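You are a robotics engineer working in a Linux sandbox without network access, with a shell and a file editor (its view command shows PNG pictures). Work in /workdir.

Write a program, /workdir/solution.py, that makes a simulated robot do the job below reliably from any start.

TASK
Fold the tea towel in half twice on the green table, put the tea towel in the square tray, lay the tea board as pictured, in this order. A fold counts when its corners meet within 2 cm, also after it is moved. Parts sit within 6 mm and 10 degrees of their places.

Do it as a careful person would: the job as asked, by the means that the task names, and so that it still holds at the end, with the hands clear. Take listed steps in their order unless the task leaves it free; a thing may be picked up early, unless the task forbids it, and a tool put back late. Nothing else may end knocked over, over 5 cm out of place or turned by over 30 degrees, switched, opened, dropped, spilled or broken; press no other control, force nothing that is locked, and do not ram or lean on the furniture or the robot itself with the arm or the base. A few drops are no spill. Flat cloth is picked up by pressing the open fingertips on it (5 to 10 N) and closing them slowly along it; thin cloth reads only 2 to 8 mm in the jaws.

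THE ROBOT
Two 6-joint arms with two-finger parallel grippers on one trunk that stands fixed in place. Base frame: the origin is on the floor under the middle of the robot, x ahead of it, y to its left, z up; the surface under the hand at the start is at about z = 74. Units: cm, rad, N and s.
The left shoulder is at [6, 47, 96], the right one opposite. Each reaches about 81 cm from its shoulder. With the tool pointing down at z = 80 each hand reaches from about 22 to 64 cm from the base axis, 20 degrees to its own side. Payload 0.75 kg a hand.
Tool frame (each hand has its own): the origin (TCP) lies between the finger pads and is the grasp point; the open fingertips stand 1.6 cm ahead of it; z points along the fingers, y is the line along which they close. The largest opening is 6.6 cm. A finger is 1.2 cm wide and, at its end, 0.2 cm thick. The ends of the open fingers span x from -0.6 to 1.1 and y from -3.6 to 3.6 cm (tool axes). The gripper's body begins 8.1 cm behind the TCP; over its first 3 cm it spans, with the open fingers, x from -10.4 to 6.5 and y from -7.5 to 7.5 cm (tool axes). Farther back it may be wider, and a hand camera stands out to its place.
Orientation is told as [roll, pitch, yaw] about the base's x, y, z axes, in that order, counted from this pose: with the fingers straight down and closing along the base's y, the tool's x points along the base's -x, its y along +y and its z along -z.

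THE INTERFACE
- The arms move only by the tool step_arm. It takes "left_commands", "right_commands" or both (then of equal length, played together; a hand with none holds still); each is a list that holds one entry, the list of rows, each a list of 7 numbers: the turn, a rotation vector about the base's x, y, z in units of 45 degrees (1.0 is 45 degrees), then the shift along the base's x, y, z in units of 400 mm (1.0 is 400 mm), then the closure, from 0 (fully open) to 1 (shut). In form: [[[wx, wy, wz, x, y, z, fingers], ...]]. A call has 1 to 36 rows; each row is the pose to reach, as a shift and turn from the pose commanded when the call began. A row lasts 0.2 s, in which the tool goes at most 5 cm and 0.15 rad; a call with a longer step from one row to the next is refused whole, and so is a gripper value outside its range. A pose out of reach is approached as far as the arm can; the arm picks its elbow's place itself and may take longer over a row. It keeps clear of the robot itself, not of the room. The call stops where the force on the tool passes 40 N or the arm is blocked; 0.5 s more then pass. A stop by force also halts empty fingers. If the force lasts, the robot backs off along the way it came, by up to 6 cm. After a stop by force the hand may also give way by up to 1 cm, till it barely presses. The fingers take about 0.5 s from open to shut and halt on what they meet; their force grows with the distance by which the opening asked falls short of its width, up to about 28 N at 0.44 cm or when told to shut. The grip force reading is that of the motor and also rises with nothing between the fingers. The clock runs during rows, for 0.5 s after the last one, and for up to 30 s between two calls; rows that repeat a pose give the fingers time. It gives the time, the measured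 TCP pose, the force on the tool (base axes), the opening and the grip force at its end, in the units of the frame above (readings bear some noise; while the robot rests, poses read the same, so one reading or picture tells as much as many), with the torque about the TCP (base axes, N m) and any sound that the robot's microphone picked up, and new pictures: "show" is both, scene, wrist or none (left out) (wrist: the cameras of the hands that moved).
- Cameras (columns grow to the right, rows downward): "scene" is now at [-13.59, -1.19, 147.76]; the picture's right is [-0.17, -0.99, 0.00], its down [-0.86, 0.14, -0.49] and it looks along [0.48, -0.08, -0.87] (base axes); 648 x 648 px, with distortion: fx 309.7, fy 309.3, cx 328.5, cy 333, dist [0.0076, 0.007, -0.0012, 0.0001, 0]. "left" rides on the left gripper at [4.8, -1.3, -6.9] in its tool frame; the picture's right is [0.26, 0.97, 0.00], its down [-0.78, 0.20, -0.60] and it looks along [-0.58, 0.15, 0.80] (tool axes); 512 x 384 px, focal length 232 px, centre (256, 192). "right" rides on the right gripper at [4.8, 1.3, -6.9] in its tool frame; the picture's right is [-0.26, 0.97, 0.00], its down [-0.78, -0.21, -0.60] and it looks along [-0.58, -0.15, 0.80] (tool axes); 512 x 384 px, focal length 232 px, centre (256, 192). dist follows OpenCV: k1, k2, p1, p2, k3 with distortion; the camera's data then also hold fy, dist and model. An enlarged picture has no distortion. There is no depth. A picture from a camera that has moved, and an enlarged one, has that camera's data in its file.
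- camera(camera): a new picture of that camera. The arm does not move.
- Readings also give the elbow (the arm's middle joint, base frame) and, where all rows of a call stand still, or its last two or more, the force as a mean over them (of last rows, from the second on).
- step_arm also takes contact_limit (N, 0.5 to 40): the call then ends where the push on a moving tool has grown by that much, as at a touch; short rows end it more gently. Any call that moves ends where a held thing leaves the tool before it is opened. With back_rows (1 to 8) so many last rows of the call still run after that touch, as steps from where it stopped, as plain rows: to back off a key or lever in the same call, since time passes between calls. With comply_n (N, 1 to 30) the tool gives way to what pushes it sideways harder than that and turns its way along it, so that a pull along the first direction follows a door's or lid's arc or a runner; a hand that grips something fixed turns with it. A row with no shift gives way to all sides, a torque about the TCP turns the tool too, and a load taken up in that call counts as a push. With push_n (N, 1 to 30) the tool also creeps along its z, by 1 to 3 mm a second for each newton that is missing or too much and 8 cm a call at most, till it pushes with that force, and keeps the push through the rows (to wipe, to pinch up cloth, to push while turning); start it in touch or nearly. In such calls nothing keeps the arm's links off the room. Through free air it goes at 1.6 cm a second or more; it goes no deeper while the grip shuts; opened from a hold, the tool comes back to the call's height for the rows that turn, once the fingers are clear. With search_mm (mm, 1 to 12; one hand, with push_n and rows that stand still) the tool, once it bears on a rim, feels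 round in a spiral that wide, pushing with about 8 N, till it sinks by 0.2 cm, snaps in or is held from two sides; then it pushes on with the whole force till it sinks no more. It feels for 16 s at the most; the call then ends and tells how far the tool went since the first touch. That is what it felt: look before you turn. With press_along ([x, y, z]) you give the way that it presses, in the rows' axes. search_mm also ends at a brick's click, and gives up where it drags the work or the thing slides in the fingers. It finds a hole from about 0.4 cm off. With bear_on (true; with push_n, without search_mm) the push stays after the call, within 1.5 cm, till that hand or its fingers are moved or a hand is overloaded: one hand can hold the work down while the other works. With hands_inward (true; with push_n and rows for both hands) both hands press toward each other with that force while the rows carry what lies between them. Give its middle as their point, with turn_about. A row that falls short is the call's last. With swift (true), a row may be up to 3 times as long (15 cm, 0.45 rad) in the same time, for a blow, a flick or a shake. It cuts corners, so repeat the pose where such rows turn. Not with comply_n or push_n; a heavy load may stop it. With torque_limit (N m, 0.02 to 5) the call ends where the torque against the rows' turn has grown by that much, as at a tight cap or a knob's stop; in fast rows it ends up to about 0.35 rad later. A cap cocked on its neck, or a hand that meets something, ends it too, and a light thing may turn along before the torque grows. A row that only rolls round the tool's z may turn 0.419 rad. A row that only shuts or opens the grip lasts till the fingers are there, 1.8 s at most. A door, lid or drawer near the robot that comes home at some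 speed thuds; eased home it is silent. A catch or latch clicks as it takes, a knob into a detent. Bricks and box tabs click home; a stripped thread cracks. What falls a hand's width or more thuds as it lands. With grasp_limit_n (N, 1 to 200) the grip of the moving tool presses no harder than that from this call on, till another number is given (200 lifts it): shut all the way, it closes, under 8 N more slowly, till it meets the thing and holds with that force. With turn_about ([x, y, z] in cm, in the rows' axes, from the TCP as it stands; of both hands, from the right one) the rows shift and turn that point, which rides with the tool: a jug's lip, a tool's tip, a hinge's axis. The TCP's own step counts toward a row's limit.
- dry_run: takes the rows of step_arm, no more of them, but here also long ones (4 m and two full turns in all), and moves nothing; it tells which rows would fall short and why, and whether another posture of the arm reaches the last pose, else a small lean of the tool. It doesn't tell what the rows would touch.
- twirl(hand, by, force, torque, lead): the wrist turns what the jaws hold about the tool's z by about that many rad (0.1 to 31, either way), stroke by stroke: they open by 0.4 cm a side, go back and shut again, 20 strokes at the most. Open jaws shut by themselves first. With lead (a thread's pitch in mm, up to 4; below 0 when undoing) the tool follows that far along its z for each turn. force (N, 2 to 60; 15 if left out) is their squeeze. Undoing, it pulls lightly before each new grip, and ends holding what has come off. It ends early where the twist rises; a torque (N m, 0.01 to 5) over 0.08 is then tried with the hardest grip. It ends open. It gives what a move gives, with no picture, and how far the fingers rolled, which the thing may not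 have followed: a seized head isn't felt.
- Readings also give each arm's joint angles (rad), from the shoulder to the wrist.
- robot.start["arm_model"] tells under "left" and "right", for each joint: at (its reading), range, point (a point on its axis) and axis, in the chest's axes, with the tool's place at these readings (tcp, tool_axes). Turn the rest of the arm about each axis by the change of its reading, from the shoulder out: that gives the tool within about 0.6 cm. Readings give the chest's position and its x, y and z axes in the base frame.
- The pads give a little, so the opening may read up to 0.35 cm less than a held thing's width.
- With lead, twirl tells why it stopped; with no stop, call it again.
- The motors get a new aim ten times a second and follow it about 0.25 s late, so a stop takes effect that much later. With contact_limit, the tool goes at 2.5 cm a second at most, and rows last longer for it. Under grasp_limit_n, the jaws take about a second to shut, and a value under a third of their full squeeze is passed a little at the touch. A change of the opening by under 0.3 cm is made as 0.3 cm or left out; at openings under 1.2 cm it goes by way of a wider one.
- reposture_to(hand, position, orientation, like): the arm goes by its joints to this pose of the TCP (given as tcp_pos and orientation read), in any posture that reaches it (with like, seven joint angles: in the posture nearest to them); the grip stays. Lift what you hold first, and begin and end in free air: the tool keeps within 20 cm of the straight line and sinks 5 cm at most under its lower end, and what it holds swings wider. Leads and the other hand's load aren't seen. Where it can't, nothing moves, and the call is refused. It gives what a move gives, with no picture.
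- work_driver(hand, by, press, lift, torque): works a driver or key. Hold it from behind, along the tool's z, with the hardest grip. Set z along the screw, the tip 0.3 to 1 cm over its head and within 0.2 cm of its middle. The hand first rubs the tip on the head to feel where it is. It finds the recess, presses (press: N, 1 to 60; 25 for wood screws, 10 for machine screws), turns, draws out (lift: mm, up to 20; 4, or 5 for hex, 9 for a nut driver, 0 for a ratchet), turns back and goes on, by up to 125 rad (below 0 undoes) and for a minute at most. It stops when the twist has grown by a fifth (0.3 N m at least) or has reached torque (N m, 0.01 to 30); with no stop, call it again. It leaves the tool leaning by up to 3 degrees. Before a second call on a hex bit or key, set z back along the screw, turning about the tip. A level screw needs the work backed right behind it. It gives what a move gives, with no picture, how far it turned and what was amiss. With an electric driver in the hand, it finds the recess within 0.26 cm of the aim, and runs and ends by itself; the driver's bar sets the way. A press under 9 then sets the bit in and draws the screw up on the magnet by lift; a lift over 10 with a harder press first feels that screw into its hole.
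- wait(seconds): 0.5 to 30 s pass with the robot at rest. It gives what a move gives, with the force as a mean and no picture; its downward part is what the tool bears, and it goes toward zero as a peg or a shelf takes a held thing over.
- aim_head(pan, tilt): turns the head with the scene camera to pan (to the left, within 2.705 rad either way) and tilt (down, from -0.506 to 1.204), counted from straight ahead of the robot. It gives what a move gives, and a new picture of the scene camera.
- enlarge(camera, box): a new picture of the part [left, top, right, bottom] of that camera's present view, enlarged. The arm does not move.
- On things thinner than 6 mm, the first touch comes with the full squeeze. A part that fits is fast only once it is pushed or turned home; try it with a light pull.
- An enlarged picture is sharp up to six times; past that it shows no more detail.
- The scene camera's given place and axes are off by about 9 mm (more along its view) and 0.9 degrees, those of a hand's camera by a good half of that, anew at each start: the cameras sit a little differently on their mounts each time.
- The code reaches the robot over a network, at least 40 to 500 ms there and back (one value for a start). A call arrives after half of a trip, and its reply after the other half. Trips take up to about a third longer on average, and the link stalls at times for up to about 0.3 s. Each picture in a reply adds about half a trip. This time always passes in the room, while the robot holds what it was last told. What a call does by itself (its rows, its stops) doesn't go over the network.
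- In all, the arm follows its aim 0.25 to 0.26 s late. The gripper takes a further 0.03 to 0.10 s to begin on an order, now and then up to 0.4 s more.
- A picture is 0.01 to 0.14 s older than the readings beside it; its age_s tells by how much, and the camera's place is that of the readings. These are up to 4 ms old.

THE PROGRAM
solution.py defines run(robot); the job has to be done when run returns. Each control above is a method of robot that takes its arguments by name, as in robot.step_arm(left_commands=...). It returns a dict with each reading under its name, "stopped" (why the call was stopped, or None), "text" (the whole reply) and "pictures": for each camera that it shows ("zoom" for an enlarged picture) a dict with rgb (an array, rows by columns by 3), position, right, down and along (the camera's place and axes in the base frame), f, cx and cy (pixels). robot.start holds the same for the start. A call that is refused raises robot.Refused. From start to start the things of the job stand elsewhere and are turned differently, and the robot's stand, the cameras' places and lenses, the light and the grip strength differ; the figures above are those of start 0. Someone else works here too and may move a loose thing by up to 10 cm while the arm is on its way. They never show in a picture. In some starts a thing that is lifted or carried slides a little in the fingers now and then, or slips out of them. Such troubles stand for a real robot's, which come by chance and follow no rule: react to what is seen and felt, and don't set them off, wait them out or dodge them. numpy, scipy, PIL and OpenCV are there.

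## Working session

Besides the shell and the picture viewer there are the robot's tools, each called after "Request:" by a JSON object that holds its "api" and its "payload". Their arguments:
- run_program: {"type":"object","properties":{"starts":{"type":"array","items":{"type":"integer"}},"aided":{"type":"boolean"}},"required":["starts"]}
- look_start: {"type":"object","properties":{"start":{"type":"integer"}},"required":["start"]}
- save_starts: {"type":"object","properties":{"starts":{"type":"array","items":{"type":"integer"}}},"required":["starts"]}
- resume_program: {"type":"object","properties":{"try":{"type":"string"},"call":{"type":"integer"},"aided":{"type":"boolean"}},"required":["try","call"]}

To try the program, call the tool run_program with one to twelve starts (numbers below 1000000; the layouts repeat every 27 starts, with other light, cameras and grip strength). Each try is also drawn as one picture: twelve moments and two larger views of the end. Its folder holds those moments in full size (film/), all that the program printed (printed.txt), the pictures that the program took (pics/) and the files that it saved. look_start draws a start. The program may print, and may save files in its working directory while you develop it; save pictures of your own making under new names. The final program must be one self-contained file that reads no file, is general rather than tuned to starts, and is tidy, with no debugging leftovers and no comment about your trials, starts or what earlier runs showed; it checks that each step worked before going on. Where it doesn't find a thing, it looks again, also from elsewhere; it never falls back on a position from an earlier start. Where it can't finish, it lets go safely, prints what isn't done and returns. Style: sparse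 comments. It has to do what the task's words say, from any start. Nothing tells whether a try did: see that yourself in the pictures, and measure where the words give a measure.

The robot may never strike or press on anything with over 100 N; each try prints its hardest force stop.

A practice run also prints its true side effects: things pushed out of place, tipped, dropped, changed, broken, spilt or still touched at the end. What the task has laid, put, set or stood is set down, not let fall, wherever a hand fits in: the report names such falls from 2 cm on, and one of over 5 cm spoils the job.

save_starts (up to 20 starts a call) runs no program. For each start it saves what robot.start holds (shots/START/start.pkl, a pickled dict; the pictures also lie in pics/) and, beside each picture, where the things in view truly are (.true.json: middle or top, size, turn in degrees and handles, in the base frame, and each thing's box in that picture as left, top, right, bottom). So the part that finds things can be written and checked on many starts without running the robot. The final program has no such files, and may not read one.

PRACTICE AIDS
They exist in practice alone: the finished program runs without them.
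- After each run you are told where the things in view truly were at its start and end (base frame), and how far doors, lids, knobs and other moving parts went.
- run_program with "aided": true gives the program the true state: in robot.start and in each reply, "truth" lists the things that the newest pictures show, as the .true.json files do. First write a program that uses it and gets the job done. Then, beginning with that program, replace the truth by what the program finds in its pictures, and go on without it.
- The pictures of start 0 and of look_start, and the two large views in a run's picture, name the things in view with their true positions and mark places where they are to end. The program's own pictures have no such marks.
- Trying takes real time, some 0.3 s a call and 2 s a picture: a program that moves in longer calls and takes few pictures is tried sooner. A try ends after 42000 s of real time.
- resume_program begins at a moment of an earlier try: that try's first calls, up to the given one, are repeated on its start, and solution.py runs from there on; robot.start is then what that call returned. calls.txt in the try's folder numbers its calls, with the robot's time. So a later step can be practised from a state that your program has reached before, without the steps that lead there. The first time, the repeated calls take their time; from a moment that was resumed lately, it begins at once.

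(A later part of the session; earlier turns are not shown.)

```bash
cd /workdir; cat src/a_core.py
```

```text
"""Fold the tea towel twice, put it in the tray, then lay the tea board. Units: cm, rad, N."""
from dataclasses import dataclass
from functools import cache, cached_property

import cv2
import numpy as np
from scipy import ndimage
from scipy.optimize import least_squares
from scipy.sparse import coo_matrix
from scipy.sparse.csgraph import dijkstra
from scipy.spatial.distance import cdist
from scipy.spatial.transform import Rotation

TABLE = 74.0
HANDS = ("left", "right")
SHOULDER = {"left": np.array([6.0, 47.0, 96.0]), "right": np.array([6.0, -47.0, 96.0])}
UPPER_ARM, FOREARM, HAND_LENGTH = 30.585, 30.0, 20.0
TIP = 1.6
JAW = 6.6
UP = np.array([0.0, 0.0, 1.0])
FINGERS_DOWN = np.diag([-1.0, 1.0, -1.0])
FLANGE = np.array([[0.0, 0.0, 1.0], [0.0, 1.0, 0.0], [-1.0, 0.0, 0.0]])
WORK_AREA = (16.0, -70.0), (90.0, 56.0)
PARK = {"left": np.array([30.0, 45.0, 104.0]), "right": np.array([26.0, -52.0, 104.0])}


class Trouble(Exception):
    """A step did not work out."""


# ---------------------------------------------------------------- geometry

def norm(v):
    return np.linalg.norm(v, axis=-1)


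def unit(v):
    return v / np.maximum(norm(v), 1e-9)[..., None]


def wrap(angle):
    return (angle + np.pi) % (2 * np.pi) - np.pi


def heading(angle):
    return np.stack([np.cos(angle), np.sin(angle)], -1)


def angle_of(v):
    return np.arctan2(v[..., 1], v[..., 0])


def at(xy, z):
    xy = np.asarray(xy, float)[..., :2]
    return np.concatenate([xy, np.broadcast_to(z, xy.shape[:-1])[..., None]], -1)


def turn(vector):
    return cv2.Rodrigues(np.array(vector, float))[0]


def turn_vector(matrix):
    return Rotation.from_matrix(matrix).as_rotvec()


def rx(a):
    return turn([a, 0, 0])


def ry(a):
    return turn([0, a, 0])


def rz(a):
    return turn([0, 0, a])


def tool(yaw, lean=0.0, toward=0.0):
    """Tool axes: turned by yaw about the vertical, then the fingers leant toward a heading."""
    return turn([lean * np.sin(toward), -lean * np.cos(toward), 0]) @ rz(yaw) @ FINGERS_DOWN


def bearing(hand, point):
    return angle_of(np.asarray(point)[:2] - SHOULDER[hand][:2])


def lean_and_yaw(hand, position, axes):
    """Split tool axes into a lean vector and a yaw on the branch that the wrist can roll to."""
    side = np.cross(-UP, axes[:, 2])
    lean = unit(side) * np.arctan2(norm(side), -axes[2, 2])
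    yaw = angle_of((turn(-lean) @ axes @ FINGERS_DOWN)[:, 0])
    waist = bearing(hand, position - HAND_LENGTH * axes[:, 2])
    return np.append(lean[:2], waist + wrap(yaw - waist))


def forward(hand, q):
    waist = rz(q[0])
    forearm = waist @ ry(q[1] + q[2] - np.pi / 2)
    wrist = SHOULDER[hand] + UPPER_ARM * (waist @ ry(q[1]))[:, 2] + FOREARM * forearm[:, 0]
    axes = forearm @ rx(q[3]) @ ry(q[4]) @ rx(q[5]) @ FLANGE
    return wrist + HAND_LENGTH * axes[:, 2], axes


def inverse(hand, position, axes):
    wrist = position - HAND_LENGTH * axes[:, 2] - SHOULDER[hand]
    waist = angle_of(wrist)
    cosine = (wrist @ wrist - UPPER_ARM ** 2 - FOREARM ** 2) / (2 * UPPER_ARM * FOREARM)
    elbow = np.arccos(np.clip(cosine, -1, 1))
    shoulder = (np.arctan2(norm(wrist[:2]), wrist[2])
                - np.arctan2(FOREARM * np.sin(elbow), UPPER_ARM + FOREARM * np.cos(elbow)))
    m = (rz(waist) @ ry(shoulder + elbow - np.pi / 2)).T @ axes @ FLANGE.T
    return np.array([waist, shoulder, elbow, np.arctan2(m[1, 0], -m[2, 0]),
                     np.arccos(np.clip(m[0, 0], -1, 1)), np.arctan2(m[0, 1], m[0, 2])])


# An arm's errors: six encoder offsets, turn and shift of its camera, shift and tilt of its base, the shoulder's sag.
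ARM_SPREAD = np.r_[0.012, 0.008, 0.008, 0.04, 0.03, 0.05, [0.007] * 3, [0.4] * 3, 0.45, 0.25, 0.12, 0.003, 0.003, 0.001]
ARM_USUAL = np.r_[np.zeros(17), 0.0015]


def joint_errors(q, errors):
    moment = np.sin(q[1]) + 0.7 * np.sin(q[1] + q[2]) + 0.2 * np.sin(q[1] + q[2] + q[4])
    return errors[:6] + [0, errors[17] * moment, 0, 0, 0, 0]


def true_pose(hand, position, axes, errors):
    q = inverse(hand, position, axes)
    position, axes = forward(hand, q + joint_errors(q, errors))
    tilt = turn([errors[15], errors[16], 0])
    return SHOULDER[hand] + errors[12:15] + tilt @ (position - SHOULDER[hand]), tilt @ axes


def nominal_pose(hand, position, axes, errors):
    tilt = turn([errors[15], errors[16], 0]).T
    q = inverse(hand, SHOULDER[hand] + tilt @ (position - SHOULDER[hand] - errors[12:15]), tilt @ axes)
    return forward(hand, q - joint_errors(q, errors))


def friction(q):
    """How far each joint trails its aim while it slides."""
    return np.array([0.0027, 0.0128 + 0.0116 * abs(np.sin(q[1])), 0.008, 0.0015, 0.004, 0.0026])


def sag(q):
    return np.array([0.0, 0.03 * np.sin(q[1]), 0.0, 0.0, 0.0, 0.0])


def within_limits(aims):
    """Split the steps of all hands where one is too long for a row."""
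    split = {hand: rows[:1] for hand, rows in aims.items()}
    for k in range(len(next(iter(aims.values()))) - 1):
        steps = {hand: (rows[k + 1][0] - rows[k][0], turn_vector(rows[k + 1][1] @ rows[k][1].T))
                 for hand, rows in aims.items()}
        count = 1 + int(max(max(norm(shift) / 4.9, norm(spin) / 0.147) for shift, spin in steps.values()))
        for hand, (shift, spin) in steps.items():
            position, axes, _ = aims[hand][k]
            split[hand] += [(position + part * shift, turn(part * spin) @ axes, aims[hand][k + 1][2])
                            for part in np.arange(1, count + 1) / count]
    return split


def strain(hand, position, axes):
    """How near a pose is to the arm's limits: 0 is easy, above 1 is out of reach."""
    q = inverse(hand, position, axes)
    stretch = norm(position - HAND_LENGTH * axes[:, 2] - SHOULDER[hand])
    return max(0.0, (stretch - 55) / 4.3, (21 - stretch) / 4, (q[1] - 1.25) / 0.14, (abs(q[3]) - 1.0) / 0.6,
               (q[4] - 1.8) / 0.27, (0.45 - q[4]) / 0.25, (abs(q[5]) - 2.2) / 0.6)


def lean_to_reach(hand, point, stretch=58.0):
    """The least outward lean that brings the TCP to a point."""
    toward = bearing(hand, point)
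    for lean in np.arange(0, 1.3, 0.02):
        if norm(point - HAND_LENGTH * tool(0, lean, toward)[:, 2] - SHOULDER[hand]) < stretch:
            break
    return lean


def reaching(hand, point, yaw):
    return tool(yaw, lean_to_reach(hand, point), bearing(hand, point))


# ---------------------------------------------------------------- pictures

class View:
    """A picture with its pinhole camera; axes holds right, down and along as columns."""

    def __init__(self, rgb, f, centre, position, axes, green=None):
        self.rgb, self.f, self.centre = rgb, f, np.asarray(centre, float)
        self.position, self.axes, self.green = position, axes, green

    @classmethod
    def of(cls, picture):
        u, _, v = np.linalg.svd(np.stack([picture[k] for k in ("right", "down", "along")], 1))
        return cls(picture["rgb"], picture["f"], [picture["cx"] - 0.5, picture["cy"] - 0.5],
                   np.array(picture["position"], float), u @ v)

    def placed(self, position, axes, green=None):
        return View(self.rgb, self.f, self.centre, position, axes, green)

    def table_colour(self):
        colours = Grid(*WORK_AREA, 0.5).rectify(self, self.rgb, TABLE).reshape(-1, 3).astype(np.float32)
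        red, green, blue = colours.T
        return np.median(colours[(2 * green > 1.06 * (red + blue)) & (green > 0.95 * red) & (green > 40)], 0) + 2

    @cached_property
    def levels(self):
        """Log colours, with the green table at zero."""
        return np.log((cv2.GaussianBlur(self.rgb.astype(np.float32), (0, 0), 1.0) + 2) / self.green)

    @cached_property
    def tones(self):
        light = self.levels[..., 1]
        red, blue = self.levels[..., 0] - light, self.levels[..., 2] - light
        grey = (red > 0.06) & (red < 0.3) & (blue > -0.08) & (blue < 0.3)
        clay = (red > 0.4) & (red + blue > 0.33)
        cloth = (red + blue > 0.12) & (red < 0.26) & (blue > 0.0)
        masks = {"green": np.hypot(red, blue) < 0.085, "clay": clay, "dark clay": clay & (light < -1.45),
                 "wood": (blue < -0.25) & (np.abs(red + blue) < 0.2), "white": grey & (light > -0.45),
                 "steel": grey | ((light < -1.2) & (red < 0.4) & (blue > -0.1)), "cloth": cloth,
                 "blue": cloth & (blue > 0.125), "navy": cloth & (blue > 0.33), "lit": light > -0.4,
                 "seen": self.rgb.max(-1) > 0}
        return {name: mask.astype(np.float32) for name, mask in masks.items()}

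    def project(self, points):
        local = (points - self.position) @ self.axes
        return self.centre + self.f * local[..., :2] / np.maximum(local[..., 2:], 0.1)

    def ray(self, pixels):
        return at((np.asarray(pixels) - self.centre) / self.f, 1.0) @ self.axes.T

    def on_plane(self, pixels, z):
        rays = self.ray(pixels)
        return self.position + rays * ((z - self.position[2]) / np.minimum(rays[..., 2:], -1e-3))

    def pixels_per_cm(self, points):
        return self.f / np.maximum((points - self.position) @ self.axes[:, 2], 0.1)

    def inside(self, pixels, margin=1):
        return np.all((pixels >= margin) & (pixels < np.array(self.rgb.shape[1::-1]) - 1 - margin), -1)


def sample(image, pixels):
    pixels = np.asarray(pixels, np.float32)
    return cv2.remap(image, pixels[..., 0], pixels[..., 1], cv2.INTER_LINEAR)


def disc(radius):
    size = 2 * int(round(radius)) + 1
    return cv2.getStructuringElement(cv2.MORPH_ELLIPSE, (size, size))


def grown(mask, radius):
    return cv2.dilate(np.uint8(mask), disc(radius)) > 0


def shrunk(mask, radius):
    return cv2.erode(np.uint8(mask), disc(radius)) > 0


class Grid:
    """A patch of a level plane as an array: rows along x, columns along y."""

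    def __init__(self, low, high, step):
        self.low, self.step = np.asarray(low, float), step
        axes = [np.arange(a, b, step) for a, b in zip(low, high)]
        self.xy = np.stack(np.meshgrid(*axes, indexing="ij"), -1)
        self.shape = self.xy.shape[:2]

    def rectify(self, view, image, z):
        return sample(image, view.project(at(self.xy, z)))

    def read(self, image, xy):
        index = (np.asarray(xy)[..., :2] - self.low) / self.step
        flat = ndimage.map_coordinates(image, index.reshape(-1, 2).T, order=1)
        return flat.reshape(index.shape[:-1])

    def index(self, xy):
        index = np.round((np.asarray(xy)[..., :2] - self.low) / self.step).astype(int)
        return tuple(np.moveaxis(np.clip(index, 0, np.array(self.shape) - 1), -1, 0))

    def distance_to(self, mask):
        return cv2.distanceTransform(np.uint8(~mask), cv2.DIST_L2, cv2.DIST_MASK_PRECISE).clip(0, 1e3) * self.step

    def outline(self, mask):
        return self.low + self.step * cv2.convexHull(np.argwhere(mask).astype(np.int32))[:, 0]

    def peak(self, image):
        return self.xy[np.unravel_index(np.argmax(image), self.shape)]

    def ring_mean(self, image, inner, outer):
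        n = int(outer / self.step) + 1
        radius = np.hypot(*np.mgrid[-n:n + 1, -n:n + 1]) * self.step
        kernel = ((radius >= inner) & (radius <= outer)).astype(np.float32)
        return cv2.filter2D(image.astype(np.float32), -1, kernel / kernel.sum(), borderType=cv2.BORDER_CONSTANT)


# ---------------------------------------------------------------- the robot

class Rig:
    """The robot in true coordinates: readings and commands pass through the calibration."""

    def __init__(self, robot):
        self.robot, self.reading = robot, robot.start
        self.errors = {hand: ARM_USUAL for hand in HANDS}
        self.head_errors = np.zeros(6)
        self.closure = {hand: 0.0 for hand in HANDS}
        self.aim = {hand: self.joints(hand) - sag(self.joints(hand)) for hand in HANDS}
        self.lens = {name: View.of(picture) for name, picture in robot.start["pictures"].items()}
        self.green = {name: view.table_colour() for name, view in self.lens.items()}
        self.mount = {}
        for hand in HANDS:
            position, axes = self.read_pose(hand)
            self.mount[hand] = (axes.T @ (self.lens[hand].position - position), axes.T @ self.lens[hand].axes)

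    def read_pose(self, hand):
        axes = Rotation.from_euler("xyz", self.reading[hand + "_orientation"]).as_matrix() @ FINGERS_DOWN
        return np.array(self.reading[hand + "_tcp_pos"]), axes

    def pose(self, hand):
        return true_pose(hand, *self.read_pose(hand), self.errors[hand])

    def position(self, hand):
        return self.pose(hand)[0]

    def axes(self, hand):
        return self.pose(hand)[1]

    def opening(self, hand):
        return self.reading[hand + "_opening"]

    def true_camera(self, camera, view, errors=None):
        """Where a camera really is, given the place that came with its picture."""
        if camera == "scene":
            errors = self.head_errors if errors is None else errors
            return view.position + errors[3:], turn(errors[:3]) @ view.axes
        errors = self.errors[camera] if errors is None else errors
        offset, turned = self.mount[camera]
        axes = view.axes @ turned.T
        position, axes = true_pose(camera, view.position - axes @ offset, axes, errors)
        return position + axes @ (offset + errors[9:12]), axes @ turned @ turn(errors[6:9])

    def calibrated(self, camera, view):
        return view.placed(*self.true_camera(camera, view), self.green[camera])

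    def camera_now(self, camera):
        lens = self.lens[camera]
        if camera != "scene":
            position, axes = self.read_pose(camera)
            lens = lens.placed(position + axes @ self.mount[camera][0], axes @ self.mount[camera][1])
        return self.calibrated(camera, lens)

    def aim_head(self, pan, tilt):
        self.reading = self.robot.aim_head(pan=pan, tilt=tilt)
        self.lens["scene"] = View.of(self.reading["pictures"]["scene"])

    def raw_look(self, camera, points, margin=0.0):
        """A picture enlarged on some points, with a margin in cm round them."""
        lens = self.camera_now(camera)
        size = np.array(lens.rgb.shape[1::-1])
        points = np.reshape(points, (-1, 3))
        pixels, pad = lens.project(points), margin * lens.pixels_per_cm(points)[:, None]
        low, high = (pixels - pad).min(0), (pixels + pad).max(0)
        box = size * np.clip(np.max((high - low) / size), 1 / 6, 1)
        if box[0] > 0.9 * size[0] and camera != "scene":
            return View.of(self.robot.camera(camera=camera)["pictures"][camera])
        corner = np.clip((low + high - box) / 2, 0, size - box)
        reply = self.robot.enlarge(camera=camera, box=[int(v) for v in (*corner, *(corner + box))])
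        return View.of(reply["pictures"]["zoom"])

    def look(self, camera, points, margin=0.0):
        return self.calibrated(camera, self.raw_look(camera, points, margin))

    def raw_panorama(self):
        """The whole work area as one sharp picture of the scene camera."""
        tiles = [self.raw_look("scene", at([[21, y + 19], [21, y - 19], [96, y]], TABLE), 2) for y in (-44, -6, 32)]
        f = max(tile.f for tile in tiles)
        lows = [-tile.centre * f / tile.f for tile in tiles]
        highs = [low + np.array(tile.rgb.shape[1::-1]) * f / tile.f for low, tile in zip(lows, tiles)]
        origin = np.min(lows, 0)
        size = tuple((np.max(highs, 0) - origin).astype(int).tolist())
        canvas = np.zeros((size[1], size[0], 3), np.uint8)
        for tile, low in zip(tiles, lows):
            affine = np.c_[np.eye(2) * f / tile.f, low - origin]
            covered = cv2.warpAffine(np.full(tile.rgb.shape[:2], 255, np.uint8), affine, size) == 255
            canvas[covered] = cv2.warpAffine(tile.rgb, affine, size)[covered]
        return View(canvas, f, -origin, tiles[0].position, tiles[0].axes)

    def joints(self, hand):
        return inverse(hand, *self.read_pose(hand))

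    def play(self, tracks, **options):
        """Run rows of true (position, axes, closure) for one or both hands; tells why it stopped."""
        before = {hand: self.joints(hand) for hand in tracks}
        aims, ends = {}, {}
        for hand, rows in tracks.items():
            q = before[hand]
            slack = np.clip(q - sag(q) - self.aim[hand], -friction(q), friction(q))
            aims[hand] = [(*forward(hand, q - slack - sag(q)), self.closure[hand])]
            for position, axes, closure in rows:
                last, q = q, inverse(hand, *nominal_pose(hand, position, axes, self.errors[hand]))
                slack = np.clip(slack - 8 * wrap(q - last), -friction(q), friction(q))
                aims[hand].append((*forward(hand, q - slack - sag(q)), closure))
            ends[hand] = q, slack
        stopped = self.send(within_limits(aims), options)
        for hand in tracks:
            q, (end, slack) = self.joints(hand), ends[hand]
            slid = (np.abs(q - before[hand]) > 0.004) & (np.abs(slack) >= friction(end)) | ("push_n" in options)
            self.aim[hand] = q - sag(q) - np.clip(slack + ~slid * (q - end), -friction(q), friction(q))
        return stopped

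    def send(self, aims, options):
        for first in range(0, len(next(iter(aims.values()))) - 1, 36):
            commands = {}
            for hand, rows in aims.items():
                (position, axes, _), *rows = rows[first:first + 37]
                commands[hand + "_commands"] = [[
                    [*(turn_vector(a @ axes.T) / (np.pi / 4)).tolist(), *((p - position) / 40).tolist(),
                     float(np.clip(closure, 0, 1))] for p, a, closure in rows]]
                self.closure[hand] = rows[-1][2]
            self.reading = self.robot.step_arm(**commands, **options)
            if self.reading["stopped"]:
                return self.reading["stopped"]
        return None

    def move(self, goals, speed=4.2, spin=0.125, rows=1, **options):
        """Go through waypoints (position, axes, opening) in straight lines; None keeps a value."""
        state = {}
        for hand in goals:
            position, axes = self.pose(hand)
            state[hand] = np.r_[position, lean_and_yaw(hand, position, axes), self.closure[hand]]
        tracks = {hand: [] for hand in goals}
        for waypoints in zip(*goals.values()):
            ends = {}
            for hand, (position, axes, opening) in zip(goals, waypoints):
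                end = ends[hand] = state[hand].copy()
                if position is not None:
                    end[:3] = position
                if axes is not None:
                    end[3:6] = lean_and_yaw(hand, end[:3], axes)
                if opening is not None:
                    end[6] = 1 - opening / JAW
            count = int(np.ceil(max(rows, *(max(norm((ends[h] - state[h])[:3]) / speed,
                                                norm((ends[h] - state[h])[3:6]) / spin) for h in goals))))
            for hand in goals:
                for s in np.linspace(state[hand], ends[hand], count + 1)[1:]:
                    tracks[hand].append((s[:3], turn([s[3], s[4], 0]) @ tool(s[5]), s[6]))
            state = ends
        return self.play(tracks, **options)

    def go(self, hand, position=None, axes=None, opening=None, **options):
        return self.move({hand: [(position, axes, opening)]}, **options)

    def park(self, hands=HANDS):
        goals = {}
        for hand in hands:
            position = self.position(hand)
            raised = at(position, max(position[2], 92))
            goals[hand] = [(raised, None, None), (PARK[hand], tool(bearing(hand, PARK[hand])), JAW)]
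        self.move(goals)
```

```bash
cd /workdir; cat src/d_scene.py src/e_porter.py src/g_cloth.py
```

```text
# ---------------------------------------------------------------- what stands where

TRAY_SIZE = np.array([21.5, 21.5])
TRAY_FLOOR, TRAY_RIM, BOARD_RIM = TABLE + 0.5, TABLE + 3.0, TABLE + 2.2
SQUARE = np.array([[1.0, 1.0], [-1.0, 1.0], [-1.0, -1.0], [1.0, -1.0]]) / 2
FOLDING_SIZE = np.array([36.0, 33.0])
MAP = Grid(*WORK_AREA, 0.4)


def within(place, size, xy):
    return np.all(np.abs((xy[..., :2] - place[:2]) @ rz(place[2])[:2, :2]) <= size / 2, -1)


def enclosing_box(points):
    """Place (x, y, yaw) and size of the least rectangle round some points, with its shorter side first."""
    centre, size, degrees = cv2.minAreaRect(np.float32(points))
    return np.append(centre, np.radians(degrees + 90 * (size[0] > size[1]))), np.sort(size)


def wooden_box(view, size):
    grid = Grid(*WORK_AREA, 0.15)
    wood = grown(shrunk(grid.rectify(view, view.tones["wood"], TABLE + 1.3) > 0.5, 1), 1)
    labels, _ = ndimage.label(grown(wood, 3))
    for label in np.flatnonzero(np.bincount(labels[wood]) * grid.step ** 2 > 100):
        place, sides = enclosing_box(grid.outline(wood & (labels == label)))
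        if np.all((sides > size - 1.5) & (sides < size + 3.5)):
            return place
    return None


def towel_patch(view, grid, others, z):
    """The cells that the towel covers: its checks, and the white between them."""
    cloth, blue, navy, lit = (grid.rectify(view, view.tones[tone] * ~others, z) > 0.5
                              for tone in ("cloth", "blue", "navy", "lit"))
    checked = np.min([grid.ring_mean(mask, 0, 4.5) for mask in (navy, blue & ~navy & lit, cloth & ~blue)], 0)
    if checked.max() < 0.07:
        return np.zeros(grid.shape, bool)
    speck = 0.25 / grid.step
    near = grid.distance_to(grown(shrunk(blue, speck), speck)) < 2.2
    labels, _ = ndimage.label(near & shrunk(grown(cloth, speck), speck))
    totals = np.bincount(labels[checked > checked.max() / 2])
    return ndimage.binary_fill_holes(labels == 1 + np.argmax(totals[1:]))


class Scene:
    """The board, the tray, the tea things, the towel and whatever else is in the way, as last seen."""

    def __init__(self, rig, board, view):
        self.rig, self.board, self.tray = rig, board, None
        self.board_box = wooden_box(view, BOARD_SIZE)
        self.loose, self.laid = [], []
        self.study(view)

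    def survey(self):
        self.rig.park()
        self.study(self.rig.calibrated("scene", self.rig.raw_panorama()))

    def study(self, view):
        self.view = view
        self.follow_board(wooden_box(view, BOARD_SIZE))
        tray = wooden_box(view, TRAY_SIZE)
        self.tray = self.tray if tray is None else tray
        if self.tray is None:
            raise Trouble("the tray is not in sight")
        self.loose = []
        known = self.spot(view, *WORK_AREA)
        self.towel = towel_patch(view, MAP, known, TABLE + 0.3)
        for place, size, top in ((self.board, BOARD_SIZE, BOARD_RIM), (self.tray, TRAY_SIZE, TRAY_RIM)):
            box = on_board(place, SQUARE * (size + 0.6))
            known |= fill_hull(np.zeros(known.shape, np.uint8), view.project(np.r_[at(box, TABLE), at(box, top)])) > 0
        self.map_clutter(view, known)

    def follow_board(self, box):
        if box is None or self.board_box is None:
            return
        turned = wrap(2 * (box[2] - self.board_box[2])) / 2
        if norm(box[:2] - self.board_box[:2]) > 0.4 or abs(turned) > 0.03:
            motion = np.append(box[:2], turned)
            for thing in self.laid:
                thing.foot = on_board(motion, thing.foot - at(self.board_box, 0.0))
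                thing.yaw += turned
            self.board = np.append(on_board(motion, self.board[:2] - self.board_box[:2]), self.board[2] + turned)
            self.board_box = box

    def missing(self, kind):
        return kind.count - sum(thing.kind is kind for thing in self.loose + self.laid)

    def pixels_of_things(self, view):
        pixels = np.zeros(view.rgb.shape[:2], bool)
        for thing in self.laid + self.loose:
            pixels |= silhouette(view, thing) > 0
        return pixels

    def spot(self, view, low, high):
        """Add the things that a view shows and that are not known yet; gives the pixels of all known ones."""
        known = self.pixels_of_things(view)
        found = [thing for kind in KINDS if self.missing(kind) for thing in find(view, kind, low, high, TABLE)]
        for thing in found:
            thing.proof -= 0.15 * (thing.kind is LID)
        for thing in sorted(found, key=lambda thing: -thing.proof):
            pixels = silhouette(view, thing) > 0
            if thing.proof > 0.6 and self.missing(thing.kind) and known[pixels].mean() < 0.5:
                rim = thing.kind.rims[0][1]
                raised = at(view.on_plane(view.project(thing.foot + rim * UP), DECK + rim), DECK)
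                if within(self.board, BOARD_SIZE, raised):
                    thing.foot = raised
                self.loose.append(thing)
                known |= pixels
        return grown(known, 3)

    def map_clutter(self, view, known):
        """The table's extent, and the heights of unknown things as far as their silhouettes allow."""
        green = shrunk(MAP.rectify(view, view.tones["green"] * view.tones["lit"], TABLE) > 0.5, 2)
        labels, _ = ndimage.label(green)
        green &= np.bincount(labels[green], minlength=labels.max() + 1)[labels] > 300
        top = np.argwhere(grown(green, 2) | within(self.board, BOARD_SIZE, MAP.xy))[:, ::-1]
        self.ground = fill_hull(np.zeros(MAP.shape, np.uint8), top) > 0
        strange = np.float32(grown(shrunk((view.tones["green"] == 0) & ~known, 2), 2))
        column = shrunk(self.ground, 3) & (MAP.rectify(view, view.tones["seen"], TABLE) > 0.5)
        rise = np.zeros(MAP.shape)
        for height in np.arange(0.3, 16):
            column &= MAP.rectify(view, 1 - strange, TABLE + height) < 0.5
            rise += column
        self.clutter = TABLE + np.where(grown(self.towel, 2), 0, np.where(rise > 15, 30, np.minimum(rise, 8)))

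    def floor(self, xy):
        if within(self.board, BOARD_SIZE, xy):
            return DECK
        return TRAY_FLOOR if within(self.tray, TRAY_SIZE, xy) else TABLE

    def heights(self, without=(), towel=4.0):
        heights = np.maximum(self.clutter, TABLE + self.towel * np.minimum(0.5 + MAP.distance_to(~self.towel), towel))
        for place, size, rim, floor in ((self.board, BOARD_SIZE, BOARD_RIM, DECK),
                                        (self.tray, TRAY_SIZE, TRAY_RIM, TRAY_FLOOR)):
            level = np.where(within(place, size - 1.8, MAP.xy), floor, rim)
            heights = np.maximum(heights, level * within(place, size, MAP.xy))
        for thing in self.loose + self.laid:
            if thing not in without:
                heights = np.maximum(heights, np.maximum(body_heights(thing), limb_heights(thing)))
        return heights

    def folding_place(self):
        """The middle of the patch of table that suits both hands best and needs the least clearing."""
        window = tuple(int(side / MAP.step) | 1 for side in FOLDING_SIZE[::-1])
        blocked = (self.heights(self.loose, towel=0) > TABLE) | ~self.ground
        cost = 300 * (1 - cv2.blur(np.float32(~blocked), window, borderType=cv2.BORDER_CONSTANT))
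        cost += 0.2 * np.abs(MAP.xy[..., 0] - 44) + 0.1 * np.abs(MAP.xy[..., 1])
        for thing in self.loose:
            cost += 0.5 * within(at(thing.foot, 0.0), FOLDING_SIZE + 2 * thing.kind.span, MAP.xy)
        return MAP.peak(-cv2.GaussianBlur(cost, (0, 0), 1.5))


def body_heights(thing):
    radii, heights = np.array(thing.kind.outline[::-1]).T
    widest = np.argmax(radii) + 1
    distance = norm(MAP.xy - thing.foot[:2])
    return (thing.foot[2] + np.interp(distance, radii[:widest], heights[:widest])) * (distance < radii.max())


def limb_heights(thing):
    limbs = thing.kind is POT and within(np.append(thing.foot[:2], thing.yaw), np.array([13.0, 1.2]), MAP.xy)
    return (thing.foot[2] + 5.3) * limbs * np.ones(MAP.shape)


# ---------------------------------------------------------------- planning grasps and ways

LEANS = np.radians([0, 10, 20, 30, 38, 45, 50, 55, 60])
YAWS = np.radians(np.arange(0, 360, 10))


@cache
def gripper_points(opening):
    """Points on the gripper's hull in tool axes, each with how far it lies behind the fingertips."""
    points = [[x, side * (opening / 2 + y), TIP - back] for back in (0, 0.7, 1.4, 2.2, 3.5, 5, 6.5, 8) for side in (1, -1)
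              for x in (-0.6 - 0.1 * back, 0, 0.6 + 0.22 * back) for y in (0, 0.3 + 0.33 * back)]
    points += [[x, y, -6.4] for x in (3.0, 6.5) for y in (-3.5, 0, 3.5)]
    points += [[x, y, z] for x in (-3.5, 0, 3.5) for y in (-7.5, -5.2, 5.2, 7.5) for z in (-8.1, -12)]
    points += [[x, y, z] for z, back in ((-8.1, -10.4), (-10.7, -10.4), (-13.3, -12.3), (-16, -12.3))
               for x in np.linspace(back, 6.5, 8) for y in (-3.3, 0, 3.3)]
    points += [[x, y, z] for x in (-5, 0, 5) for y in (-4, 0, 4) for z in (-19, -22.5)]
    return np.array(points), np.minimum(TIP - np.array(points)[:, 2], 9)


class Room:
    """Tells how far the gripper stays from a map of heights."""

    def __init__(self, heights):
        self.levels = TABLE + np.r_[np.arange(0, 10, 0.25), 20]
        self.gaps = np.stack([MAP.distance_to(heights > level + 0.01) for level in self.levels]) - MAP.step / 2

    def spare(self, position, axes, opening):
        points, back = gripper_points(opening)
        points = position + points @ axes.T
        level = np.searchsorted(self.levels, points[:, 2] + 0.05 - 0.1 * back) - 1
        gaps = self.gaps[(np.maximum(level, 0), *MAP.index(points))]
        return np.where((level < 0) & (back > 2), -1, gaps - 0.08 * back).min()


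def grasp_pose(thing, lean, yaw):
    kind, axes = thing.kind, tool(yaw, lean, yaw)
    height = kind.grip + (0.1 if kind is POT else 0.3) * np.sin(lean)
    return thing.foot + height * UP + (kind.depth - TIP) * axes[:, 2], axes


def grasp_costs(hand, thing, room):
    """What each grasp costs, by lean and by yaw from the thing's own; infinite if blocked or out of reach."""
    costs = np.full((len(LEANS), len(YAWS)), np.inf)
    distance = norm((thing.foot - SHOULDER[hand])[:2])
    off = np.abs(wrap(thing.yaw + YAWS - bearing(hand, thing.foot)))
    for row, lean in enumerate(LEANS):
        near_enough = np.hypot(distance - 22 * np.sin(lean) * np.cos(off), 20 * np.sin(lean) * np.sin(off)) < 60
        for column in np.flatnonzero(near_enough & (off < (1.5 if row else 2.7))):
            position, axes = grasp_pose(thing, lean, thing.yaw + YAWS[column])
            spare = room.spare(position, axes, thing.kind.jaws())
            effort = strain(hand, position, axes) if spare > 0.1 else 1
            if effort < 1:
                costs[row, column] = 1.5 * effort ** 2 + 3 * max(0, 1 - spare) + 0.15 * off[column]
    return costs + LEANS[:, None] * (1.5 if thing.kind in (CUP, INFUSER, LID) else 2.5)


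@dataclass
class Plan:
    cost: float
    hand: str
    lean: float
    taking: float   # the hand's yaw from the thing's own, where it is taken and where it is set down
    setting: float


def best_plan(kind, taking, setting):
    """Join the grasp costs of both hands at two places. The pot keeps its yaw in the hand."""
    plans = []
    for hand in HANDS:
        if kind is POT:
            total = taking[hand] + setting[hand]
            row, first = np.unravel_index(np.argmin(total), total.shape)
            last = first
        else:
            total = taking[hand].min(1) + setting[hand].min(1)
            row = np.argmin(total)
            first, last = np.argmin(taking[hand][row]), np.argmin(setting[hand][row])
        plans.append(Plan(total.min(), hand, LEANS[row], YAWS[first], YAWS[last]))
    return min(plans, key=lambda plan: plan.cost)


def shortest_way(cost, start, end):
    """The cheapest way over the map, smoothed, in steps of about 1 cm."""
    cost = cost[::2, ::2]
    node = np.arange(cost.size).reshape(cost.shape)
    pairs = [(node[:-1], node[1:]), (node[:, :-1], node[:, 1:]), (node[:-1, :-1], node[1:, 1:]),
             (node[:-1, 1:], node[1:, :-1])]
    a, b = (np.concatenate([pair[k].ravel() for pair in pairs]) for k in (0, 1))
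    xy = MAP.xy[::2, ::2].reshape(-1, 2)
    graph = coo_matrix((norm(xy[a] - xy[b]) * (cost.flat[a] + cost.flat[b]), (a, b)), shape=(cost.size,) * 2)
    first, last = (np.argmin(norm(xy - point[:2])) for point in (start, end))
    onward = dijkstra(graph, directed=False, indices=last, return_predecessors=True)[1]
    nodes = [first]
    while nodes[-1] != last:
        nodes.append(onward[nodes[-1]])
    way = np.vstack([start[:2], xy[nodes][1:-1], end[:2]])
    straight = np.linspace(way[0], way[-1], len(way))
    way[1:-1] = (straight + ndimage.gaussian_filter1d(way - straight, 1.5, axis=0))[1:-1]
    return way


def carry_route(scene, thing, place, plan):
    """Waypoints that keep a held thing low, round what stands in the way where that is possible."""
    hand, kind = plan.hand, thing.kind
    heights = scene.heights([thing], towel=6.5).astype(np.float32)
    tall = heights > TABLE + 20
    heights[tall] = TABLE
    radius = norm(MAP.xy - SHOULDER[hand][:2])
    ends = [norm((end.foot - SHOULDER[hand])[:2]) for end in (thing, place)]
    awkward = np.maximum(radius - max(*ends, 55), 0) + np.maximum(min(*ends, 27 + 20 * np.sin(plan.lean)) - radius, 0)
    rise = cv2.dilate(heights, disc((kind.span + 2.4) / MAP.step)) - TABLE
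    awkward += 3 * np.maximum(13 - MAP.distance_to(tall), 0) + 2 * ~shrunk(scene.ground, 6)
    way = shortest_way(1 + 0.3 * rise ** 2 + 5 * awkward, thing.foot, place.foot)
    offs = [wrap(end.yaw + yaw - bearing(hand, end.foot)) for end, yaw in ((thing, plan.taking), (place, plan.setting))]
    count = int(max(len(way) / 3.2, abs(offs[1] - offs[0]) / 0.1)) + 2
    way = np.stack([np.interp(np.linspace(0, len(way) - 1, count), np.arange(len(way)), v) for v in way.T], 1)
    padded = cv2.dilate(heights, disc(1.2 / MAP.step))
    body = np.vstack([at(radius * CIRCLE[::4], 0.0) for radius in np.arange(0.1, kind.radius + 0.2, 0.7)])
    poses, needs = [], []
    for xy, off in zip(way, np.linspace(*offs, count)):
        yaw = bearing(hand, xy) + off
        position, axes = grasp_pose(Thing(kind, at(xy, 0.0)), plan.lean, yaw)
        points = [at(xy, 0.0) + body, position + gripper_points(kind.width)[0] @ axes.T]
        for limb in POT_LIMBS if kind is POT else ():
            points.append(at(xy + limb[:, :1] * heading(yaw - plan.taking), limb[:, 1] - 0.8))
        points = np.vstack(points)
        poses.append((position, axes))
        needs.append(np.max(padded[MAP.index(points)] - points[:, 2]) + 1.7)
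    needs = ndimage.maximum_filter1d(needs, 3)
    needs = np.max([need - 2.5 * np.abs(np.arange(count) - k) for k, need in enumerate(needs)], 0)
    return [(position + need * UP, axes, None) for (position, axes), need in zip(poses, needs)]


# ---------------------------------------------------------------- seeing the towel

TOWEL = 28.5
CHECK = 3.45
PACE = 0.25


def printed(u, v):
    """How dark the checks are at places on the towel, counted from its white corner."""
    first, second = (np.clip(0.5 + (0.775 - np.abs((w + 0.45) % CHECK - CHECK / 2)) / 0.2, 0, 1) for w in (u, v))
    return first + second + 1.2 * first * second


def standardised(samples):
    return unit(samples - samples.mean(-1, keepdims=True))


def patch(along, across, step=0.2):
    return Grid((along[0], across[0]), (along[1] + 0.01, across[1] + 0.01), step).xy.reshape(-1, 2)


def left_of(direction):
    return np.stack([-direction[..., 1], direction[..., 0]], -1)


def crossing(first, second):
    """Where two lines meet, each given as a point and a normal."""
    return np.linalg.solve([first[1], second[1]], [first[0] @ first[1], second[0] @ second[1]])


class Cloth:
    """The towel seen from above: its outline, counter-clockwise, and where that is hem and corner."""

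    def __init__(self, view, centre, floor, others):
        self.grid = grid = Grid(centre[:2] - 30, centre[:2] + 30, 0.1)
        red, light, blue = np.moveaxis(grid.rectify(view, view.levels, floor + 0.1), -1, 0)
        self.ink = blue - red - light
        self.mask = towel_patch(view, grid, others, floor + 0.1)
        if not self.mask.any():
            raise Trouble("the towel is not in sight")
        contours = cv2.findContours(np.uint8(self.mask.T), cv2.RETR_EXTERNAL, cv2.CHAIN_APPROX_NONE)[0]
        points = grid.low + grid.step * max(contours, key=len)[::-1, 0]
        points = ndimage.gaussian_filter1d(points, 1.5, axis=0, mode="wrap")
        way = np.cumsum(norm(points - np.roll(points, 1, 0)))
        self.outline = np.stack([np.interp(np.arange(way[0], way[-1], PACE), way, v) for v in points.T], 1)
        self.tangents = unit(ndimage.gaussian_filter1d(self.outline, 1 / PACE, axis=0, order=1, mode="wrap"))
        self.middle = grid.xy[self.mask].mean(0)

    def likeness(self, origins, directions, points, patterns):
        """How well patches laid at origins along directions match each pattern, at best over small turns and shifts."""
        best = -1.0
        for angle in (-0.14, -0.07, 0.0, 0.07, 0.14):
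            along = heading(angle_of(directions) + angle)[:, None]
            for shift in (-0.15, 0.0, 0.15):
                xy = origins[:, None] + points[:, :1] * along + (points[:, 1:] + shift) * left_of(along)
                seen = sample(self.ink, (xy - self.grid.low)[..., ::-1] / self.grid.step)
                best = np.maximum(best, standardised(seen) @ standardised(patterns).T)
        return best

    @cached_property
    def hems(self):
        """For each point of the outline, its likeness to the towel's white hem and to its blue one."""
        points = patch((-1.9, 1.9), (0.15, 2.95))
        u, v = points.T
        patterns = [printed(u + phase, depth) for depth in (v, TOWEL - v) for phase in np.arange(16) * CHECK / 16]
        return self.likeness(self.outline, self.tangents, points, np.array(patterns)).reshape(-1, 2, 16).max(-1)

    @cached_property
    def tips(self):
        """The outline's sharp points as (index, turn of the outline there, likeness to a corner of the towel)."""
        arm = int(2.2 / PACE)
        onward, back = (unit(np.roll(self.outline, -k, 0) - self.outline) for k in (arm, -arm))
        bend = wrap(angle_of(onward) - angle_of(-back))
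        index = np.flatnonzero((bend > 0.7) & (bend == ndimage.maximum_filter1d(bend, 2 * arm + 1, mode="wrap")))
        points = patch((0.15, 3.0), (0.15, 3.0))
        u, v = points.T
        patterns = np.array([printed(a, b) for a in (u, TOWEL - u) for b in (v, TOWEL - v)])
        along = heading(angle_of(onward + back)[index] - np.pi / 4)
        match = np.max([self.likeness(self.outline[index] + shift * along, along, points, patterns)
                        for shift in (-0.3, -0.15, 0.0)], (0, 2))
        return list(zip(index, bend[index], match))

    def hem_pairs(self):
        """Pairs of outline points that seem to lie on one hem, clear of its corners: (worth, first, second, way)."""
        count, likeness, kind = len(self.outline), self.hems.max(1), self.hems.argmax(1)
        corners = np.array([index for index, _, match in self.tips if match > 0.9], int)
        good = [k for k in range(0, count, 2) if likeness[k] > 0.8
                and np.all(norm(self.outline[corners] - self.outline[k]) > 3.9)]
        pairs = []
        for first in good:
            for second in good:
                steps = (second - first) % count
                chord = self.outline[second] - self.outline[first]
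                if (9 < norm(chord) and steps * PACE < 27 and kind[first] == kind[second]
                        and np.all(self.tangents[[first, second]] @ unit(chord) > 0.4)
                        and np.all((corners - first) % count > steps)):
                    between = np.roll(self.hems[:, kind[first]], -first)[:steps]
                    worth = min(norm(chord), 20.5) + 0.3 * min(PACE * np.sum(between > 0.85), 20)
                    worth += 30 * np.minimum(likeness[[first, second]] - 0.9, 0).sum() - 0.2 * max(norm(chord) - 20.5, 0)
                    pairs.append((worth, first, second, steps * PACE))
        best = []
        for pair in sorted(pairs, reverse=True):
            if all(abs(pair[1] - kept[1]) + abs(pair[2] - kept[2]) > 2 / PACE for kept in best):
                best.append(pair)
        return best[:12]

    def side(self, outward, low=-0.35, high=0.35):
        """A line along part of the side that faces a direction, as a point and its outward normal."""
        ahead, aside = self.outline @ outward, self.outline @ left_of(outward)
        share = (aside - aside.min()) / np.ptp(aside) - 0.5
        facing = (share > low) & (share < high) & (self.tangents @ left_of(outward) > 0.7)
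        points = self.outline[facing & (ahead > np.max(ahead[facing], initial=-np.inf) - 3)]
        if len(points) < 6:
            raise Trouble("the towel has no straight side")
        dx, dy, x, y = cv2.fitLine(np.float32(points), cv2.DIST_L1, 0, 0.01, 0.01)[:, 0].astype(float)
        normal = np.array([dy, -dx])
        return np.array([x, y]), normal * np.sign(normal @ outward)

    @cached_property
    def corners(self):
        """Where the four sides meet: near left, near right, far right, far left."""
        yaw = wrap(4 * enclosing_box(self.outline)[0][2]) / 4
        sides = [self.side(heading(yaw + quarter * np.pi / 2)) for quarter in (1, 2, 3, 0)]
        return np.array([crossing(sides[k], sides[(k + 1) % 4]) for k in range(4)])

    def flaws(self, width, length):
        """How far the sides differ from a rectangle's, how far the outline strays, and the worst lack at a corner."""
        corners = self.corners
        sides = np.roll(corners, -1, 0) - corners
        inside = np.min([(self.outline - corner) @ left_of(unit(side)) for corner, side in zip(corners, sides)], 0)
        lack = [norm(self.outline - corner).min() for corner in corners]
        return norm(sides) - [width, length, width, length], np.abs(inside).max(), max(lack)

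    def stripe_edge(self, point, along, inward):
        """The border between two stripes nearest to a point of the hem."""
        shifts = np.arange(-0.7, 0.71, 0.05)
        xy = point + shifts[:, None, None] * along + np.arange(0.6, 4, 0.1)[:, None] * inward
        ahead, behind = (self.grid.read(self.ink, xy + way * along).mean(1) for way in (0.15, -0.15))
        return point + shifts[np.argmax(np.abs(ahead - behind))] * along
```

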